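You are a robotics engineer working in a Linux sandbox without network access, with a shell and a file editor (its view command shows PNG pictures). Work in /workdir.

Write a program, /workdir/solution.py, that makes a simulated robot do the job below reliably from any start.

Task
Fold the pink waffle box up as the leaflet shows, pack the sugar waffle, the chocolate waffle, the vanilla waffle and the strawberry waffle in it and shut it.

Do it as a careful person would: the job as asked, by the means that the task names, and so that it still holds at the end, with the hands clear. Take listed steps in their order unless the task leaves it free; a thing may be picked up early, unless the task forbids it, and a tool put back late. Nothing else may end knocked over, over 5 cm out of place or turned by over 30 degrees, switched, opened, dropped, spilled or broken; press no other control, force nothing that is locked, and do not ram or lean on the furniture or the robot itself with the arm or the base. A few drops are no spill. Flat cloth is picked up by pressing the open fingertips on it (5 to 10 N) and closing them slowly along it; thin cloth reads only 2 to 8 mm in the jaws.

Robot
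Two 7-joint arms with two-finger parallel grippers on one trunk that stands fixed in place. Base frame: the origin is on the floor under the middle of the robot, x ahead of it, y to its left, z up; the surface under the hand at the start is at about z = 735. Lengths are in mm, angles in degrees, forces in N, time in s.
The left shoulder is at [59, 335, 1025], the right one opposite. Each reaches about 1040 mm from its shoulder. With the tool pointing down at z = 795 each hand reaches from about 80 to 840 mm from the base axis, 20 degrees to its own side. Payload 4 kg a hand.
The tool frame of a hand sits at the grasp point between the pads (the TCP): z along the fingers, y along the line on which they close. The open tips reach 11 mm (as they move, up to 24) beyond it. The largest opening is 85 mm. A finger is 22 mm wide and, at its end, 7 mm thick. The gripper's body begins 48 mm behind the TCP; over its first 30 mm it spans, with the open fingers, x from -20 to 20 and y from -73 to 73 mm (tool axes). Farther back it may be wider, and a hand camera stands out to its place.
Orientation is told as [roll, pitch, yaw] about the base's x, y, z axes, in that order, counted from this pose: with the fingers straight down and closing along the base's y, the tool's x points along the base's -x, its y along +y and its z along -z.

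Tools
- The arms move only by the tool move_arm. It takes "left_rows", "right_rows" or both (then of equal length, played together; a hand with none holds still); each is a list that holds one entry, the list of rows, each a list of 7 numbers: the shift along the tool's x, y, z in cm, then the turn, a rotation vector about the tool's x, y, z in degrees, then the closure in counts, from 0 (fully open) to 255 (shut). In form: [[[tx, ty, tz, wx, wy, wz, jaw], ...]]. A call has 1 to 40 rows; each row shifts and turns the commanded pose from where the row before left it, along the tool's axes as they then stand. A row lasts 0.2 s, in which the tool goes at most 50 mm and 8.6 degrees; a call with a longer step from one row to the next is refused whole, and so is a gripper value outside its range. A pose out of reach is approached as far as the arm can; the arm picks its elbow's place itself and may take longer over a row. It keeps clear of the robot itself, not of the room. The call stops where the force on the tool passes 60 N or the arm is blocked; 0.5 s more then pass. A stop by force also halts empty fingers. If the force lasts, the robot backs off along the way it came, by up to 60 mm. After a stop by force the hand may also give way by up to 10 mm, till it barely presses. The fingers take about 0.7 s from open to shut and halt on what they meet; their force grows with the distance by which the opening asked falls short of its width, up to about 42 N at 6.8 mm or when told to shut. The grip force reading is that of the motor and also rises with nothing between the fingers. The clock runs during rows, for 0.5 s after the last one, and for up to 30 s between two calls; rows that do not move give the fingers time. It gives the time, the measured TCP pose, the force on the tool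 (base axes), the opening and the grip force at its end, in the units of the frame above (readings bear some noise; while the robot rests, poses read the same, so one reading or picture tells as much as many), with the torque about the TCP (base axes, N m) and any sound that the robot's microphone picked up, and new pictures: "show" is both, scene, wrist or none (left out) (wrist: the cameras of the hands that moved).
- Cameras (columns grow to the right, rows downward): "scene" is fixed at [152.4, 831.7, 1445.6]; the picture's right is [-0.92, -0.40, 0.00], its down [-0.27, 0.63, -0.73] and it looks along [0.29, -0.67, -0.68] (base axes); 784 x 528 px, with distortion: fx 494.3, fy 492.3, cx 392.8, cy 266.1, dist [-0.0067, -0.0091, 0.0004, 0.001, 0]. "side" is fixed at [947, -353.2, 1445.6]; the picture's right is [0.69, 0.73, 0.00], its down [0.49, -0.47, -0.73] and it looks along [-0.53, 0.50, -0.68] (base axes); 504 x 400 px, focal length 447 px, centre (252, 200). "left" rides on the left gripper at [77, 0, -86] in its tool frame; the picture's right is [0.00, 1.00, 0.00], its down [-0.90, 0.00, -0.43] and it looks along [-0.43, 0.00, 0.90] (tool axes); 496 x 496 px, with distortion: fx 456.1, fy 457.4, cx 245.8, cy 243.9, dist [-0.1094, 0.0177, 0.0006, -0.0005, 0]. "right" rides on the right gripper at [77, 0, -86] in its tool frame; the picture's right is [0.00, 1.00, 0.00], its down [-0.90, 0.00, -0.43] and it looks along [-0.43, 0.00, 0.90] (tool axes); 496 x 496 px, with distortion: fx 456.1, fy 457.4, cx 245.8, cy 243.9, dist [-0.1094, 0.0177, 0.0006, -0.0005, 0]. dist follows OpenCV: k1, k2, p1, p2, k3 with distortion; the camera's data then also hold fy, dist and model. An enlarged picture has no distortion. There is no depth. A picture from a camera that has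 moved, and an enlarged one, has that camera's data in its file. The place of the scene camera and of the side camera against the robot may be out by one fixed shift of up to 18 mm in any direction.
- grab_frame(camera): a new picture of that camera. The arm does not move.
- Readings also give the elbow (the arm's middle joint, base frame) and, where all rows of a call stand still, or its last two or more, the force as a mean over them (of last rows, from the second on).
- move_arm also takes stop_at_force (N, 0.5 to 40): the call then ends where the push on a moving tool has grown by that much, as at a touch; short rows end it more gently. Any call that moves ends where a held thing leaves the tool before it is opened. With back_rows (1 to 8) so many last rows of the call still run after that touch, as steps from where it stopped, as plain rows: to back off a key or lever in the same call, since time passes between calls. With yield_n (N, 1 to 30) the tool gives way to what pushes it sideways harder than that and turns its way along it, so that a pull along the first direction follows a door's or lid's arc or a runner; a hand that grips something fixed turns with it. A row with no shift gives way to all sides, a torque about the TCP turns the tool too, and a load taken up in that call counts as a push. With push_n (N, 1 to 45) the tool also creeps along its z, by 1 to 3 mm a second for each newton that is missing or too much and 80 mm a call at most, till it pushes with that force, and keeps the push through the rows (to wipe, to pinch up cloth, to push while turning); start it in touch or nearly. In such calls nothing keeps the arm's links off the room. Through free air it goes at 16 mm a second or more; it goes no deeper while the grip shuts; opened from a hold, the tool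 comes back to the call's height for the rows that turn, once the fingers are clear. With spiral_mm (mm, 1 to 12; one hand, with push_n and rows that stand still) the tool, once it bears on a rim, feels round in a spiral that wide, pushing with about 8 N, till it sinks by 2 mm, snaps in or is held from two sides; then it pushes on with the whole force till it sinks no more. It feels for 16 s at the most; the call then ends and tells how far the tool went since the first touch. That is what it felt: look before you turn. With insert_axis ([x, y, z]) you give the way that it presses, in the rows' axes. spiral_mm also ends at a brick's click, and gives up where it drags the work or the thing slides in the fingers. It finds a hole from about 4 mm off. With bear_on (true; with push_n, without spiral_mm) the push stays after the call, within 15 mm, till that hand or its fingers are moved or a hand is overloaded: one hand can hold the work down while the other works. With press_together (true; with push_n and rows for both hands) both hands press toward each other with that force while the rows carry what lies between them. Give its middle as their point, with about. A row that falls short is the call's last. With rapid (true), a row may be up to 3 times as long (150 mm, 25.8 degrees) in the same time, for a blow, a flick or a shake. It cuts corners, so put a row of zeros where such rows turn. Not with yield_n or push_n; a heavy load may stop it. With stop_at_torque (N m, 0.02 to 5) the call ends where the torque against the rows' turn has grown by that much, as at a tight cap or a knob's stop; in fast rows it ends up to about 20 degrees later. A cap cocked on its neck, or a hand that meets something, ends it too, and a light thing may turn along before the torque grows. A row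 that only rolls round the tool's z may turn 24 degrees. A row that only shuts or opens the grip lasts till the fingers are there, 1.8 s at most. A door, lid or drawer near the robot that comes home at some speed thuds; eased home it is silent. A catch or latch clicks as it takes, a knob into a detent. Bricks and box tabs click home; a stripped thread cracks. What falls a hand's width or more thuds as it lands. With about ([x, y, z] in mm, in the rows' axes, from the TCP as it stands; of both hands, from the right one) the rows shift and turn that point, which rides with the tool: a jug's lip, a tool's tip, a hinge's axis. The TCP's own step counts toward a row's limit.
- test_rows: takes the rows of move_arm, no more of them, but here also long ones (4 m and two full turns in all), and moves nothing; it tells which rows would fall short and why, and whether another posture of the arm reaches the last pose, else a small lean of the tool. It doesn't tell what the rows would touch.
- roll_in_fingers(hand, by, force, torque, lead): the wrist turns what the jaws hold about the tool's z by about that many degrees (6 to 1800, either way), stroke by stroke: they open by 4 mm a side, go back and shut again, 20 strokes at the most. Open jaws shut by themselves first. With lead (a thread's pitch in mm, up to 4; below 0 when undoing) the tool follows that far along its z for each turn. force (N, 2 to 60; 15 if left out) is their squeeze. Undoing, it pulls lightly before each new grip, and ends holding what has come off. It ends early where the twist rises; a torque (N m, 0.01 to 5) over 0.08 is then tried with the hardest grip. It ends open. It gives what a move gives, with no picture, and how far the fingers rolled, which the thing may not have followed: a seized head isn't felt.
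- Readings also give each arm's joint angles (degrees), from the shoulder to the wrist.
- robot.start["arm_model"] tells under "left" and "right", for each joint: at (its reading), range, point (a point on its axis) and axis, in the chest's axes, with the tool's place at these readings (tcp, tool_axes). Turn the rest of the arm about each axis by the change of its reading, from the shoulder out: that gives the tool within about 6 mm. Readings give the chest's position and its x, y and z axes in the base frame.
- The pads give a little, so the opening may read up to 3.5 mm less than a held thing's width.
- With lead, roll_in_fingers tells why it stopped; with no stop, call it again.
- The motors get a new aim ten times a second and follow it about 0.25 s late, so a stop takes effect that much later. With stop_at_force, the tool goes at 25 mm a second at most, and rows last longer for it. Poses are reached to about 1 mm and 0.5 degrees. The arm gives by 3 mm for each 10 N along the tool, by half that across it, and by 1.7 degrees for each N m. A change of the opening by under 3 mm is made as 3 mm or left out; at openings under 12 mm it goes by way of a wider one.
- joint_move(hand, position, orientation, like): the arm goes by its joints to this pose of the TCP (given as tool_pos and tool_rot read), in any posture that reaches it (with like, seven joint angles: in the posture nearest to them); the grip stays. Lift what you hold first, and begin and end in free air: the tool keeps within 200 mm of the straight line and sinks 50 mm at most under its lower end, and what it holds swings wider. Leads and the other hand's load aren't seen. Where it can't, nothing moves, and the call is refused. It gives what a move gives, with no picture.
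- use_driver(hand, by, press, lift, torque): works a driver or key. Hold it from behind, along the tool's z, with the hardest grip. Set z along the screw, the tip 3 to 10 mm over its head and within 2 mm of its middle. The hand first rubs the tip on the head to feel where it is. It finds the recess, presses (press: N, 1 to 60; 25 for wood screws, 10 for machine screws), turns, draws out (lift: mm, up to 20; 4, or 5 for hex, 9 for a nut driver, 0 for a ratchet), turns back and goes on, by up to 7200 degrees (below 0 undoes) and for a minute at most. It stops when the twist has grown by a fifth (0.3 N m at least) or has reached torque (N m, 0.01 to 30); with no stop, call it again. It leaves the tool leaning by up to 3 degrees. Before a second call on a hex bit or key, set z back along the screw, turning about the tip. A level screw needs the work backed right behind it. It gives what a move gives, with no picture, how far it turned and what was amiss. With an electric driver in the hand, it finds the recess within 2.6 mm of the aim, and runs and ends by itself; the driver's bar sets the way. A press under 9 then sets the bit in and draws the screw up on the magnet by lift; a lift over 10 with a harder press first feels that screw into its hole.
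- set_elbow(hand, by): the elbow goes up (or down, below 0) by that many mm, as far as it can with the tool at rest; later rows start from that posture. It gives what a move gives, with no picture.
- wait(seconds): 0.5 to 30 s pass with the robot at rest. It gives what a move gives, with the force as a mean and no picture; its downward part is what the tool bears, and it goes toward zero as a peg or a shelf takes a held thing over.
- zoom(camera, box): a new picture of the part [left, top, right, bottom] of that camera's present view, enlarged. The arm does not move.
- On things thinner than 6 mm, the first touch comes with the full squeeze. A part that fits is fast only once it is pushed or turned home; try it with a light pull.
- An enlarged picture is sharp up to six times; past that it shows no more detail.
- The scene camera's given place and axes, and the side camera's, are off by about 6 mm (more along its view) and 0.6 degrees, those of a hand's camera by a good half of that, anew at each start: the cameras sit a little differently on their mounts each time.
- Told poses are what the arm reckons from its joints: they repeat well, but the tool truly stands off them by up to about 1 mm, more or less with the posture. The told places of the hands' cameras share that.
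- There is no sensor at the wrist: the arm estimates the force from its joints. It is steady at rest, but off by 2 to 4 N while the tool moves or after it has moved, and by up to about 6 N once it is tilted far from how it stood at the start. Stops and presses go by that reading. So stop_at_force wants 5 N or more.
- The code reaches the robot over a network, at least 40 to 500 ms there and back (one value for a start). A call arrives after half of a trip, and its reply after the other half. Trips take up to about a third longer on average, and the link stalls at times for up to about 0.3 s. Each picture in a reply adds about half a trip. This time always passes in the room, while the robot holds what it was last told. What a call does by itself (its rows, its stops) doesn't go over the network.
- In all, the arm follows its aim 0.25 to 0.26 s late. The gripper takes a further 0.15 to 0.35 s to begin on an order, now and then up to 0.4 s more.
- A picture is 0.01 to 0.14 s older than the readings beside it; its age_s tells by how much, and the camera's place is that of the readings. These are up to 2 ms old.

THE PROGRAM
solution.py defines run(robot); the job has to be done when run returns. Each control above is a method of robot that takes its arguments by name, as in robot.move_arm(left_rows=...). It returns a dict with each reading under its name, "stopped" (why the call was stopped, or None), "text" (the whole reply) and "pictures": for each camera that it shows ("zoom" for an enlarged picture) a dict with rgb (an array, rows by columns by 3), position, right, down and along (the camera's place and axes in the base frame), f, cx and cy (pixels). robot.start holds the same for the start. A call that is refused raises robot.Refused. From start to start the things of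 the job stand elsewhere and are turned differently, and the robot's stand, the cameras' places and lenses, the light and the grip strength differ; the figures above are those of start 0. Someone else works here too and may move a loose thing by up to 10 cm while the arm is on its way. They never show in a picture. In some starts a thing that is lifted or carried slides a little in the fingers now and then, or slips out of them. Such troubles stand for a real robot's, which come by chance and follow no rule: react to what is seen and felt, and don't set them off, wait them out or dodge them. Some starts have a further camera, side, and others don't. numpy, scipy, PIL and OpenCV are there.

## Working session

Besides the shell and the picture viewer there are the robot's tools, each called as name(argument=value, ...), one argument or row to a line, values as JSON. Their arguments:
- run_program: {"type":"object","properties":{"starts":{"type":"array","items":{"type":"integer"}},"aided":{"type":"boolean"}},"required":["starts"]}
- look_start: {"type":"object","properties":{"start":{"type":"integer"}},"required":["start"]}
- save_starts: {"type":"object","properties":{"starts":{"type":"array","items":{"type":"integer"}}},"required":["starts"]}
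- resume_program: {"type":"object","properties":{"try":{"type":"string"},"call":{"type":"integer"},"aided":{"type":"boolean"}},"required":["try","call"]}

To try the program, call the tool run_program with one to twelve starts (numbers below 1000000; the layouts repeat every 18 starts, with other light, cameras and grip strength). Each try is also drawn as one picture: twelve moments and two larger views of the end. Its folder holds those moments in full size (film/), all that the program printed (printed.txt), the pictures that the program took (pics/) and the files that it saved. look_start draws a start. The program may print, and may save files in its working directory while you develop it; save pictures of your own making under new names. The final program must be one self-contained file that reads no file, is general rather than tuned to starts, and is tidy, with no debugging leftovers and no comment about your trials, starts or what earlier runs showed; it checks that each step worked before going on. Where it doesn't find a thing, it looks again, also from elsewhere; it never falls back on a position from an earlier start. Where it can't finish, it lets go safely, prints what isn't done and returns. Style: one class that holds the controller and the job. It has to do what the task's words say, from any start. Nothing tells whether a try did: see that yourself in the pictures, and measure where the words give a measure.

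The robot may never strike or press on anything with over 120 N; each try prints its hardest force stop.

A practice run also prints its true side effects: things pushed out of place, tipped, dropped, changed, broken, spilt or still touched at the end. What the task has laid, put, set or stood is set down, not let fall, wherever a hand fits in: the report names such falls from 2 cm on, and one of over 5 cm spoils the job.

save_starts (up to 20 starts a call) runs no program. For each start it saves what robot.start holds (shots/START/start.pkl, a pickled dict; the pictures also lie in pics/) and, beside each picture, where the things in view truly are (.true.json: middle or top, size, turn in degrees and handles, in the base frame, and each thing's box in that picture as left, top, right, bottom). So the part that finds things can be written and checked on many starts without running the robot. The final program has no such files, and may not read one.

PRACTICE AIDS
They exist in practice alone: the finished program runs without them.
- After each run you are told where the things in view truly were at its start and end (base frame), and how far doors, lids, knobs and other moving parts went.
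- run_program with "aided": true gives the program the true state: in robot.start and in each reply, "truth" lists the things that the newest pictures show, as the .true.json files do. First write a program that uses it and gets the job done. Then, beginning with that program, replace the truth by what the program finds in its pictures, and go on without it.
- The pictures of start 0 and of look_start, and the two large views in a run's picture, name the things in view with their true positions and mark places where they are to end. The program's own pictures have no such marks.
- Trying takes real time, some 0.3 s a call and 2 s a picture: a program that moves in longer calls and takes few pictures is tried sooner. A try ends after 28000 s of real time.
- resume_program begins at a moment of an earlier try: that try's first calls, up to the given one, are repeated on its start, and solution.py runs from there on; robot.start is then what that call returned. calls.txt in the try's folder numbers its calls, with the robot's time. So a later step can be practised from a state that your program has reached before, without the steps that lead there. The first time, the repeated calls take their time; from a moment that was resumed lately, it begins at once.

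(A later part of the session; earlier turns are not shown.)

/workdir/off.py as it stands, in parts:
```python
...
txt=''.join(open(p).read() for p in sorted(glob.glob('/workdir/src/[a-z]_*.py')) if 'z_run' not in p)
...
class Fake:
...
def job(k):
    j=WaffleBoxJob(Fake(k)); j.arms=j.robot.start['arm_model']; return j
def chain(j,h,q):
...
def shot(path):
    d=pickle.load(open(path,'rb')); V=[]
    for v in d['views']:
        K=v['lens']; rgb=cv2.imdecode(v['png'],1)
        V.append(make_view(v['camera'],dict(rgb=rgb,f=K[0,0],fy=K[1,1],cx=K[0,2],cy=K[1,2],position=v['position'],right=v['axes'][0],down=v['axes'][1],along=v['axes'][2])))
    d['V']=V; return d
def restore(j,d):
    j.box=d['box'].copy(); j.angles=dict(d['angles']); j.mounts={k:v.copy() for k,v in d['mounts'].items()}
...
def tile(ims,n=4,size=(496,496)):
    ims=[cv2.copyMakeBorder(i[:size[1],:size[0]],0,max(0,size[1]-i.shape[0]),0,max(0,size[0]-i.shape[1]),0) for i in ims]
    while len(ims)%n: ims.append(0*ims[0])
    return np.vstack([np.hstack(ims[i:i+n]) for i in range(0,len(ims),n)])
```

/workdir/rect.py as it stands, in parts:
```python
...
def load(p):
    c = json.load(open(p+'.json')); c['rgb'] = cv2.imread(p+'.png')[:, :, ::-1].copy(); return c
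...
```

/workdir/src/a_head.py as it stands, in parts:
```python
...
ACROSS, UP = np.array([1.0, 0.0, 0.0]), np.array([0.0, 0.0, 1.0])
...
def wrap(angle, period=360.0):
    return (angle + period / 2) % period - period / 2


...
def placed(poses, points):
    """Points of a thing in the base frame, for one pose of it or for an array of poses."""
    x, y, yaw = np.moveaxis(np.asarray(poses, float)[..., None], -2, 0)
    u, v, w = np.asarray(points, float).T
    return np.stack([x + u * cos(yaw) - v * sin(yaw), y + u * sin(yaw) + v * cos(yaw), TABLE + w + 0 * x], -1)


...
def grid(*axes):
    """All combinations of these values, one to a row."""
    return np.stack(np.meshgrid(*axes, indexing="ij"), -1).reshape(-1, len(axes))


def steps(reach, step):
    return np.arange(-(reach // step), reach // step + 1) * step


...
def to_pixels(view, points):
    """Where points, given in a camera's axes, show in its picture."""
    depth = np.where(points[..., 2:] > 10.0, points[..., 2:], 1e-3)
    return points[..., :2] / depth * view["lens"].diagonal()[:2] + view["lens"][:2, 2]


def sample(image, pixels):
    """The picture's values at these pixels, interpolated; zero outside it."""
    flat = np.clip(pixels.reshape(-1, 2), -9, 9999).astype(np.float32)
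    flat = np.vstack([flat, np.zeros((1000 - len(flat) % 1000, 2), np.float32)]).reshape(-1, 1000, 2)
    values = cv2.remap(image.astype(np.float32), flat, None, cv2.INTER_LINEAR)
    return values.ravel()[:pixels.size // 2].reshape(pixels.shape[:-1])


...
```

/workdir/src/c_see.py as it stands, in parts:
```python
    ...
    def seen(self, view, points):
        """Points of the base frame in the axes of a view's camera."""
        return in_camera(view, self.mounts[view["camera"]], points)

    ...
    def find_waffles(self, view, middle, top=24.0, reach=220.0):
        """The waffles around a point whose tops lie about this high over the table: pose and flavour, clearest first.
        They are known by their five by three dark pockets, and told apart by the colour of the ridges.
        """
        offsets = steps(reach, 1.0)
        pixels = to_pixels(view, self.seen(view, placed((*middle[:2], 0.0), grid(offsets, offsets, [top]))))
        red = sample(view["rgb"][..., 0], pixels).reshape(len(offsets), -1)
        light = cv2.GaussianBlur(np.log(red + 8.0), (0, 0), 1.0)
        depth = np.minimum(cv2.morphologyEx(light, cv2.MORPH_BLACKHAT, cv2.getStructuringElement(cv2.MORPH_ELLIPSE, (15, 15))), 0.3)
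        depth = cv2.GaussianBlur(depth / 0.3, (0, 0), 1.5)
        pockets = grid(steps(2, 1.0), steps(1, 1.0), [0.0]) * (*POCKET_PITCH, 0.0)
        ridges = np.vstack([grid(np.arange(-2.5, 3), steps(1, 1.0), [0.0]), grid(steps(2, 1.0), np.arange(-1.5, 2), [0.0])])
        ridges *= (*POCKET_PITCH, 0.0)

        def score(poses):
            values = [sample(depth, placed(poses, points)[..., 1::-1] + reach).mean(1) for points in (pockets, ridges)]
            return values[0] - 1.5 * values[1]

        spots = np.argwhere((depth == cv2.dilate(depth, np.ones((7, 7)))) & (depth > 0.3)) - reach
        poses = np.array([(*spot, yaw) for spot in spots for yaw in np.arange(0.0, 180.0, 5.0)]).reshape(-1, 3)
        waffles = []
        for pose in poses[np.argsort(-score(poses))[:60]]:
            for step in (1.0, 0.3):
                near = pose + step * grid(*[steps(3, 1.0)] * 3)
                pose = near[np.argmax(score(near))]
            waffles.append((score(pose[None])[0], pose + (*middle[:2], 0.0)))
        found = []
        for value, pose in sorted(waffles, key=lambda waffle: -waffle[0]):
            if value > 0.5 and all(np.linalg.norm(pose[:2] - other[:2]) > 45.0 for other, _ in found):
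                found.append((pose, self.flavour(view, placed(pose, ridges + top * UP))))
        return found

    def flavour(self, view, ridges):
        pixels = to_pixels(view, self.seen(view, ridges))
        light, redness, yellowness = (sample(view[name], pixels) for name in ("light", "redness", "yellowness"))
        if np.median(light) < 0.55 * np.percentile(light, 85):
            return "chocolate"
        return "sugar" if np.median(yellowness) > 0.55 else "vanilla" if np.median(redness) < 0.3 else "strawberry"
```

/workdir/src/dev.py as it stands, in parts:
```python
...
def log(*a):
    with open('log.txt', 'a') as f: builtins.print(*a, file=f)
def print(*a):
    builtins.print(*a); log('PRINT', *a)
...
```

View /workdir/view/a.png

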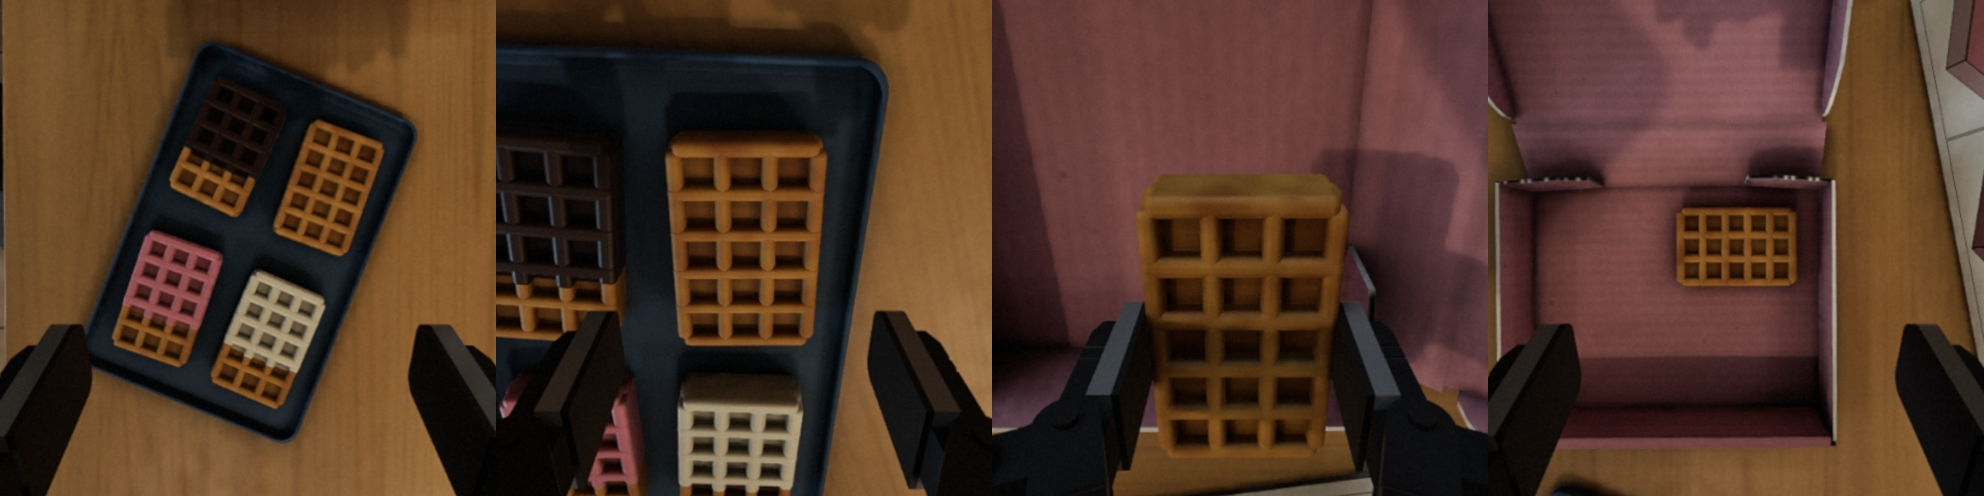

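```bash
cd /workdir; cat > t7.py <<'E'
from off import *
import re
def prep(j,view,middle,top,reach):
    offsets = steps(reach, 1.0)
    pixels = to_pixels(view, j.seen(view, placed((*middle[:2], 0.0), grid(offsets, offsets, [top]))))
    red = sample(view["rgb"][..., 0], pixels).reshape(len(offsets), -1)
    light = cv2.GaussianBlur(np.log(red + 8.0), (0, 0), 1.0)
    depth = np.minimum(cv2.morphologyEx(light, cv2.MORPH_BLACKHAT, cv2.getStructuringElement(cv2.MORPH_ELLIPSE, (15, 15))), 0.3)
    return red,depth
ims=[]
for k in (14,9,4,17):
    j=job(k); got=0
    for f in sorted(glob.glob(f'runs/031_start{k}/shot_*.pkl')):
        d=pickle.load(open(f,'rb'))
        if d['step']!='packing' or len(d['views'])>1: continue
        d=shot(f); restore(j,d); v=d['V'][0]; T=d['truth']; got+=1
        if got==1:
            t=T['chocolate waffle']; red,dep=prep(j,v,t['centre'],24,70.); print(k,'choc',np.percentile(red[50:90,50:90],[5,25,50,75,95]))
            ims+=[np.clip(red*3,0,255),dep/0.3*255]
        if got==3:
            t=T['sugar waffle']; print(k,t); red,dep=prep(j,v,t['centre'],80,70.); ims+=[red*1.5,dep/0.3*255]; break
cv2.imwrite('view/a.png',np.vstack([np.hstack([cv2.resize(np.clip(i,0,255).astype(np.uint8),None,fx=2,fy=2) for i in ims[a:a+4]]) for a in range(0,16,4)]))
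E
python3 t7.py
```

```text
14 choc [  6.   11.4  23.5  28.8 100. ]
14 {'name': 'sugar waffle', 'centre': [522.0, 149.0, 805.0], 'size': [84.0, 55.0, 20.0], 'yaw': -180.0, 'tilt': 0, 'foot_top_z': [795.0, 815.0], 'n': 253}
9 choc [  9.7  18.8  38.   44.9 111.8]
9 {'name': 'sugar waffle', 'centre': [543.0, 133.0, 804.0], 'size': [84.0, 55.0, 20.0], 'yaw': 0.0, 'tilt': 0, 'foot_top_z': [793.0, 814.0], 'n': 360}
4 choc [  6.8  13.4  31.   44.  114.7]
4 {'name': 'sugar waffle', 'centre': [509.0, 193.0, 804.0], 'size': [84.0, 55.0, 20.0], 'yaw': -4.0, 'tilt': 0, 'foot_top_z': [794.0, 815.0], 'n': 270}
17 choc [  9.2  17.6  33.8  38.  103.2]
17 {'name': 'sugar waffle', 'centre': [523.0, 59.0, 805.0], 'size': [84.0, 55.0, 20.0], 'yaw': 0.0, 'tilt': 0, 'foot_top_z': [795.0, 815.0], 'n': 255}
```

View /workdir/view/a.png

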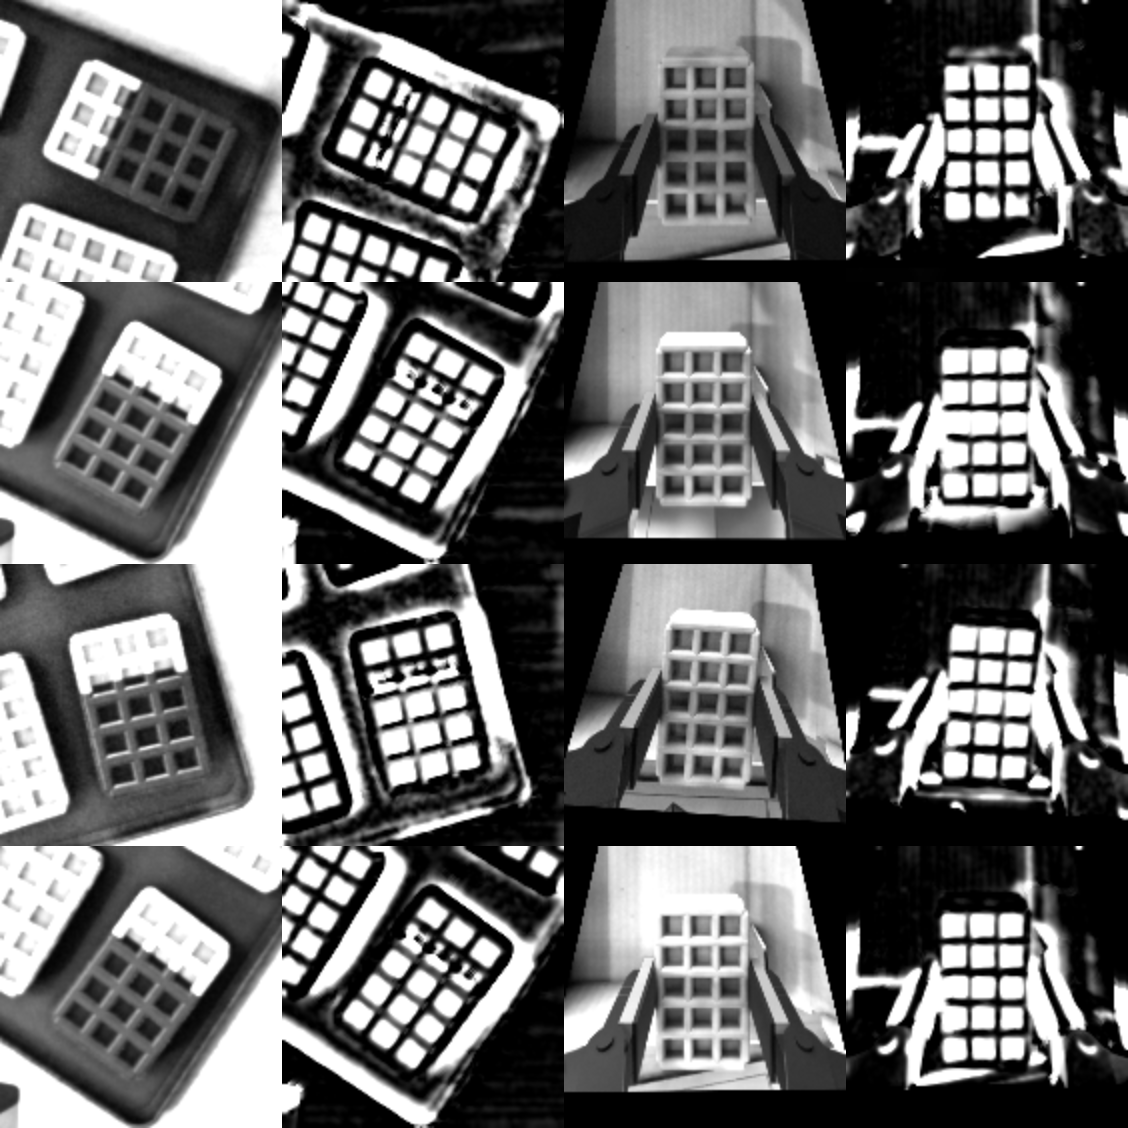

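```bash
cd /workdir; python3 - <<'E'
p='src/c_see.py'; s=open(p).read()
a=s.index('        light = cv2.GaussianBlur(np.log(red + 8.0)'); b=s.index('        pockets = grid(steps(2')
s=s[:a]+'''        light = np.log(red + 8.0)
        depth = cv2.GaussianBlur(light, (0, 0), 5.0) - cv2.GaussianBlur(light, (0, 0), 1.3)
        depth /= np.sqrt(cv2.GaussianBlur(depth ** 2, (0, 0), 4.0) + 0.03 ** 2)
'''+s[b:]
s=s.replace("            return values[0] - 1.5 * values[1]","            return values[0] - values[1]")
s=s.replace("        spots = np.argwhere((depth == cv2.dilate(depth, np.ones((7, 7)))) & (depth > 0.3)) - reach",
"        smooth = cv2.GaussianBlur(depth, (0, 0), 2.5)\n        spots = np.argwhere((smooth == cv2.dilate(smooth, np.ones((7, 7)))) & (smooth > 0.3)) - reach")
s=s.replace("            if value > 0.5 and all(","            if value > 1.0 and all(")
open(p,'w').write(s)
E
cat > t8.py <<'E'
import off, sys
exec(off.txt.replace("found.append((pose, self.flavour(view, placed(pose, ridges + top * UP))))","found.append((pose, self.flavour(view, placed(pose, ridges + top * UP)))); VAL.append(value)").replace("value > 1.0 and","value > 0.6 and"),off.__dict__)
from off import *
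import time
off.VAL=VAL=[]
for r in sys.argv[1:]:
  for D in sorted(glob.glob(f'runs/{r}*')):
    j=job(0); got=0
    for f in sorted(glob.glob(D+'/shot_*.pkl')):
        d=pickle.load(open(f,'rb'))
        if d['step']!='packing' or len(d['views'])>1: continue
        d=shot(f); restore(j,d); v=d['V'][0]; T={k[:-7]:t for k,t in d['truth'].items() if k.endswith(' waffle')}; got+=1
        if got>7: break
        top=max(t['foot_top_z'][1] for t in T.values() if t['n']>=d['n']-1)-735; c=v['position']+v['axes'][2]*(735+top-v['position'][2])/v['axes'][2][2]
        VAL.clear(); t0=time.time(); F=j.find_waffles(v,c,top); o=[]
        for (p,fl),val in zip(F,VAL):
            k=min(T,key=lambda k:np.linalg.norm(p[:2]-T[k]['centre'][:2])); e=np.r_[p[:2]-T[k]['centre'][:2],wrap(p[2]-T[k]['yaw'],180)]
            o.append(f"{fl[:3]}{'' if k==fl else '!'} {val:.2f} "+(f'{e}' if np.abs(e).max()>2.5 else ''))
        print(f[9:],top,f'h{v["position"][2]-735:.0f}',*o,f'{time.time()-t0:.1f}s')
E
python3 t8.py 031_
```

```text
start14/shot_0240.pkl 24.0 h341 str 2.68 [-0.7 -3.  -0.3] van 2.68 [ 0.6 -3.  -0.3] cho 2.22  sug 2.21 [ 0.3 -3.3  0. ] 0.1s
start14/shot_0242.pkl 24.0 h176 sug 2.76 [-0.  -2.9 -0.3] van 2.40 [ 6.4 13.1 -0.3] cho 2.02  0.1s
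start14/shot_0253.pkl 80.0 h178 sug 2.23  0.1s
start14/shot_0270.pkl 24.0 h342 sug 2.43 [-0.9 -3.   0. ] 0.1s
start14/shot_0272.pkl 24.0 h174 sug 2.45 [-0.8 -3.4  0.3] 0.1s
start14/shot_0283.pkl 75.0 h178 sug 2.25  0.1s
start14/shot_0300.pkl 24.0 h342 sug 2.44 [-0.1 -2.8 -1. ] 0.1s
start17/shot_0242.pkl 24.0 h342 cho 2.63  van 2.51  str 2.49  sug 2.34  0.1s
start17/shot_0244.pkl 24.0 h176 sug 2.42 [-0.2 -3.8  0. ] cho 2.11 [ 0.1 -3.4  1. ] 0.1s
start17/shot_0255.pkl 80.0 h178 sug 2.21 [ 0.6 -2.9  1.7] 0.1s
start17/shot_0272.pkl 24.0 h342 sug 2.48  str! 1.24 [10.5 50.  44.3] 0.1s
start17/shot_0274.pkl 24.0 h175 sug 2.42 [-0.3 -4.   0.1] 0.1s
start17/shot_0292.pkl 24.0 h341 sug 2.43  0.1s
start17/shot_0294.pkl 24.0 h175 sug 2.44 [-0.  -3.6  0. ] 0.1s
start4/shot_0257.pkl 24.0 h340 van 2.49 [-0.9 -2.7 -0.6] str 2.45  cho 2.32  sug 2.29  0.1s
start4/shot_0259.pkl 24.0 h175 sug 2.32  cho 1.80  0.1s
start4/shot_0270.pkl 80.0 h177 sug 2.19  0.1s
start4/shot_0287.pkl 24.0 h341 sug 2.48  0.1s
start4/shot_0289.pkl 24.0 h174 sug 2.47  0.1s
start4/shot_0307.pkl 24.0 h342 sug 2.48  0.1s
start4/shot_0309.pkl 24.0 h176 sug 2.47  0.1s
start9/shot_0347.pkl 24.0 h341 cho 2.54 [-1.5 -3.4  0.6] van 2.54 [-2.1 -2.7  0.3] str 2.51 [-2.4 -3.1 -0.3] sug 2.34 [-2.5 -3.1  0.3] 0.1s
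start9/shot_0349.pkl 24.0 h176 sug 2.25 [ 0.7 -4.  -0.3] cho 1.92 [ 0.7 -3.   0.9] 0.1s
start9/shot_0360.pkl 79.0 h177 sug 2.22  0.1s
start9/shot_0377.pkl 24.0 h343 sug 2.52 [-1.6 -2.9 -0.3] 0.1s
start9/shot_0379.pkl 24.0 h176 sug 2.47 [ 0.8 -3.3  0.6] 0.1s
start9/shot_0397.pkl 24.0 h342 sug 2.52 [-2.1 -2.6  0.3] 0.1s
start9/shot_0399.pkl 24.0 h175 sug 2.46 [ 0.6 -2.9  1.3] 0.1s
```

```bash
cd /workdir; cat > t9.py <<'E'
import off, sys
from off import *
S=[]
for D in sorted(glob.glob(f'runs/031_*')):
    got=0
    for f in sorted(glob.glob(D+'/shot_*.pkl')):
        d=pickle.load(open(f,'rb'))
        if d['step']!='packing' or len(d['views'])>1: continue
        got+=1
        if got>5: break
        S.append(shot(f))
base=off.txt.replace("found.append((pose, self.flavour(view, placed(pose, ridges + top * UP))))","found.append((pose, self.flavour(view, placed(pose, ridges + top * UP)))); VAL.append(value)").replace("value > 1.0 and","value > 0.3 and")
L="        depth /= np.sqrt(cv2.GaussianBlur(depth ** 2, (0, 0), 4.0) + 0.03 ** 2)\n"
V={'now':base,
'tanh':base.replace(L,L+"        depth = cv2.GaussianBlur(np.tanh(2 * depth), (0, 0), 1.0)\n"),
'ridge':base.replace("values[0] - values[1]","0.3*values[0] - values[1]"),
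'fine':base.replace("(0, 0), 5.0) - cv2","(0, 0), 3.0) - cv2").replace("values[0] - values[1]","0.3*values[0] - values[1]"),
'hat':base.replace(L,"        light = cv2.GaussianBlur(light,(0,0),1.0); depth = cv2.morphologyEx(light, cv2.MORPH_BLACKHAT, cv2.getStructuringElement(cv2.MORPH_ELLIPSE, (15, 15)))\n        depth = cv2.GaussianBlur(np.minimum(depth / np.maximum(0.6*cv2.dilate(depth,np.ones((13,13))),0.15),1),(0,0),1.0)\n"),
'lin':base.replace("light = np.log(red + 8.0)","light = red / (cv2.GaussianBlur(red,(0,0),6.0)+8)").replace("values[0] - values[1]","0.3*values[0] - values[1]"),
}
for name,t in V.items():
    G={'VAL':[]}; exec(t,G); j=G['WaffleBoxJob'](Fake(0)); E=[]; good=[]; bad=[0]
    for d in S:
        restore(j,d); v=d['V'][0]; T={k[:-7]:t for k,t in d['truth'].items() if k.endswith(' waffle')}
        top=max(t['foot_top_z'][1] for t in T.values() if t['n']>=d['n']-1)-735; c=v['position']+v['axes'][2]*(735+top-v['position'][2])/v['axes'][2][2]
        G['VAL'].clear(); F=j.find_waffles(v,c,top)
        for (p,fl),val in zip(F,G['VAL']):
            k=min(T,key=lambda k:np.linalg.norm(p[:2]-T[k]['centre'][:2])); e=np.r_[p[:2]-T[k]['centre'][:2],wrap(p[2]-T[k]['yaw'],180)]
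            if np.abs(e).max()<6: E.append(e); good.append(val)
            elif np.abs(e).max()>25: bad.append(val)
    print(name,len(E),np.mean(E,0),np.std(E,0),np.round(np.percentile(good,[0,10,50]),2).tolist(),np.round(sorted(bad)[-3:],2).tolist())
E
python3 t9.py
```

```text
now 36 [-0.5 -2.4  0.2] [1.1 1.1 0.6] [1.8, 2.15, 2.43] [0.0, 1.24]
tanh 36 [-0.5 -1.5  0.3] [0.9 0.9 0.6] [1.33, 1.54, 1.84] [0]
ridge 36 [-0.6 -1.5  0.1] [0.9 0.9 0.6] [1.02, 1.17, 1.56] [0.7799999713897705, 0.7900000214576721, 0.800000011920929]
fine 36 [-0.8 -1.5  0. ] [1.  0.9 0.7] [1.06, 1.19, 1.52] [0.8500000238418579, 0.8700000047683716, 0.8899999856948853]
hat 35 [-0.4 -1.5  0.2] [1.  0.9 0.5] [0.65, 0.74, 0.87] [0]
lin 36 [-0.8 -1.4  0.1] [0.9 0.8 0.6] [1.1, 1.2, 1.61] [0.8199999928474426, 0.8199999928474426, 0.8199999928474426]
```

```bash
cd /workdir; for k in 14 4 17; do echo == $k; awk '/STEP lid/{f=1} f' runs/031_start$k/log.txt | cut -c1-150 | grep -E "^(==|#[0-9]+ [0-9]+s l)" | head -12; done; python3 - <<'E'
from off import *
j=job(9); ims=[]
for n in (496,520):
    d=shot(f'runs/031_start9/shot_{n:04d}.pkl'); print(d['true_angles']); ims+=[v['rgb'][...,::-1] for v in d['V']]
cv2.imwrite('view/a.png',tile(ims,4))
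E
```

```text
== 14
== #389 lid ok=True box [479.8 114.5   2.2] err [-1.1  1.4  0.5] len 1610 wood [ 3  0 10  6] fwa=82/90.0 nwa=83/88.9 rim=90/83.8 iwa=90/95.3 cpu0.6
#390 673s l tip [  0.  347.6  46.5] lag [-0.   0.4  0. ] att [-180    0   33] F [0.2 0.4 2.3] w76.4 g0.0 q [-48  50 -17  94 -18  57  45] gap547 
#391 679s l tip [ -0.9  64.7 120.4] lag [ 1.   0.3 -0.4] att [-180    0   33] F [ 0.2 -0.7  1.7] w76.4 g0.2 q [-22  36 -26 111 -30  39  22] gap273 
#394 685s l tip [-0.4 54.9 58.6] lag [ 0.4  0.2 -0.9] att [-180    0   33] F [0.4 0.9 2.9] w76.4 g1.1 q [-21  44 -27 113 -31  29  27] gap318 
#396 690s l tip [ 0.2 55.  57.6] lag [-0.2  0.2 -4.2] att [180   0  34] F [-1.4  2.1 12.2] w78.3 g5.2 q [-22  45 -28 113 -32  29  28] gap246 
#398 692s l tip [ 0.5 53.7 53.3] lag [-0.4  1.5 -4.8] att [180   0  34] F [-1.2  0.4  9.9] w78.3 g5.0 q [-22  46 -28 113 -32  28  28] gap247 
#400 694s l tip [ 0.3 54.3 48.7] lag [-0.2  0.8 -3.8] att [180   0  34] F [ 0.2  0.4 10. ] w77.9 g4.6 q [-22  46 -28 113 -32  27  28] gap251 
#402 695s l tip [ 0.5 54.4 44.7] lag [-0.4  0.7 -3.3] att [180   0  34] F [-0.6  0.6  7.3] w77.9 g3.4 q [-22  47 -28 113 -32  27  28] gap253 
#405 700s l tip [ 0.1 54.3 27.5] lag [-0.   0.5 -1.5] att [180   0  33] F [-0.4 -0.6  6.3] w77.7 g2.8 q [-22  49 -28 113 -32  24  29] gap330 
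#407 708s l tip [ 0.2 64.6 45.6] lag [-0.1  0.  -0.1] att [-180    0   33] F [-0.7 -0.1  3.1] w76.4 g0.1 q [-22  46 -27 113 -31  28  28] gap336 
#408 712s l tip [ -0.1 225.5 239.8] lag [0.1 0.  0.8] att [90  0 25] F [0.4 1.6 2.1] w85.3 g0.1 q [-50  29 -45  96  -6  66  99] gap504 
== #413 lid ok=True box [480.3 104.2   2. ] err [-1.5  0.6  0.1] len 4010 wood [0 4 2 2] fwa=82/90.0 nwa=83/89.6 rim=90/83.9 iwa=90/95.2 bwa=89/87.6 l
== 4
== #386 lid ok=True box [463.  166.6  -2.8] err [-3.4  2.5 -1.8] len 1405 wood [ 5  0 10 10] fwa=83/90.0 nwa=83/89.0 rim=90/84.4 cpu0.6
#387 719s l tip [ -1.  349.   46.3] lag [ 1.  -1.   0.3] att [180   0  33] F [ 1.  -0.8  1.2] w76.4 g0.0 q [-48  55 -15  81 -13  68  48] gap529 
#388 725s l tip [ -0.9  65.7 120.1] lag [ 0.9 -0.7 -0.1] att [180   0  33] F [-0.3 -0.6  0.8] w76.4 g0.0 q [-27  36 -24 109 -26  47  29] gap274 
#391 732s l tip [-0.4 55.7 57.8] lag [ 0.4 -0.6 -0.1] att [180   0  33] F [-0.2 -0.   2.4] w76.4 g0.1 q [-26  44 -24 111 -27  37  33] gap319 
#393 737s l tip [-0.4 55.9 56.7] lag [ 0.4 -0.8 -3.6] att [180   0  34] F [ 1.3 -0.1 10.2] w77.6 g4.8 q [-27  45 -25 111 -27  37  34] gap248 
#395 739s l tip [-0.3 55.5 51.5] lag [ 0.3 -0.5 -3.4] att [180   0  34] F [ 0.9 -0.6  8.8] w77.2 g4.0 q [-27  45 -25 111 -27  36  34] gap250 
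#397 741s l tip [-0.2 55.7 46.7] lag [ 0.2 -0.8 -2.1] att [180   0  33] F [ 2.5 -0.9  6.8] w76.8 g2.5 q [-26  46 -25 111 -27  35  34] gap253 
#399 743s l tip [-0.5 55.4 43.8] lag [ 0.5 -0.4 -2.6] att [180   0  34] F [ 2.7 -1.1  8.1] w77.2 g4.3 q [-27  46 -25 111 -27  35  35] gap254 
#402 747s l tip [-0.8 54.7 26.8] lag [ 0.7  0.  -1. ] att [180   0  33] F [ 0.6 -3.2  6.3] w77.2 g2.9 q [-26  49 -25 112 -27  33  36] gap330 
#404 756s l tip [-0.6 65.4 44.3] lag [ 0.6 -0.8  1.2] att [180   0  33] F [ 0.8 -2.3  0.5] w76.4 g0.1 q [-27  46 -24 111 -26  36  35] gap337 
#405 760s l tip [ -0.6 225.7 239.1] lag [ 0.6 -0.1  1.4] att [90  0 25] F [ 1.1 -2.1  0.5] w85.2 g0.0 q [-52  32 -43  90  -3  73 106] gap503 
== #410 lid ok=True box [463.5 158.2  -2. ] err [-3.1  0.8 -0.2] len 3285 wood [3 2 3 2] fwa=83/89.9 nwa=83/89.6 rim=90/84.4 bwa=90/87.6 lid=93/94.7 f
== 17
== #400 lid ok=True box [478.4  20.    2.2] err [-1.3 -0.4  0.9] len 1070 wood [4 0 7 8] fwa=85/90.0 nwa=83/89.0 rim=90/84.5 cpu0.7
#401 667s l tip [ -1.6 347.1  45.9] lag [1.5 0.8 0.5] att [-180    0   33] F [ 1.7 -0.6  1.9] w75.9 g0.0 q [-42  47 -20 105 -22  46  41] gap545 
#402 673s l tip [ -1.1  65.  119.5] lag [ 1.  -0.1  0.3] att [-180    0   33] F [-0.2 -2.2  0.6] w75.9 g0.1 q [-10  36 -27 110 -32  33  12] gap272 
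#405 678s l tip [-1.6 54.  57.5] lag [1.5 1.  0.1] att [-180    0   33] F [ 1.2 -0.3 -0.6] w75.9 g0.8 q [ -9  45 -29 112 -33  22  16] gap318 
#407 684s l tip [-1.  54.9 54.9] lag [ 0.9  0.1 -2.1] att [-180    0   33] F [1.  1.5 2.9] w76.6 g2.9 q [ -9  46 -29 112 -33  22  17] gap248 
#409 686s l tip [ 0.1 55.3 50.9] lag [-0.1 -0.2 -2.8] att [-180    0   33] F [1.6 1.3 4.2] w77.3 g3.1 q [ -9  46 -29 112 -33  21  17] gap248 
#411 687s l tip [-0.  54.8 46.5] lag [ 0.   0.2 -2. ] att [-180    0   33] F [2.3 1.6 2. ] w76.6 g2.5 q [ -9  47 -29 112 -33  21  17] gap252 
#413 689s l tip [-0.1 55.3 44.2] lag [ 0.1 -0.3 -3. ] att [-180    0   33] F [1.9 1.8 3.9] w77.3 g3.8 q [ -9  47 -30 112 -33  20  18] gap254 
#416 693s l tip [-1.1 53.5 26.5] lag [ 1.1  1.1 -0.9] att [-180    0   33] F [ 1.1 -0.5  5.3] w76.6 g3.0 q [-10  50 -31 112 -33  18  19] gap329 
#418 702s l tip [-0.2 63.6 44.3] lag [0.2 0.9 1.1] att [-180    0   33] F [ 0.7 -2.4 -0.5] w75.9 g0.1 q [-10  47 -30 112 -32  21  18] gap336 
#419 705s l tip [ -1.1 225.  239.4] lag [1.1 0.5 1.1] att [90  0 25] F [ 1.6 -3.8 -0.7] w85.0 g0.1 q [-41  26 -48 100  -7  59  88] gap504 
== #424 lid ok=True box [478.4  19.8   2.2] err [-0.8  1.  -0. ] len 2860 wood [1 4 3 0] fwa=85/90.0 nwa=83/89.6 rim=90/84.5 bwa=89/87.6 lid=89/94.7 f
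{'far wall': 90.4, 'near wall': 89.0, 'far back ear': 86.1, 'near back ear': 86.0, 'front wall': 89.5, 'rim': 84.4, 'inner wall': 94.7, 'lid': -1.3, 'flap': 58.3}
{'far wall': 90.4, 'near wall': 89.0, 'front wall': 89.4, 'rim': 84.5, 'inner wall': 94.6, 'lid': 47.7, 'far wing': 89.3, 'near wing': 90.4, 'flap': 67.7}
```

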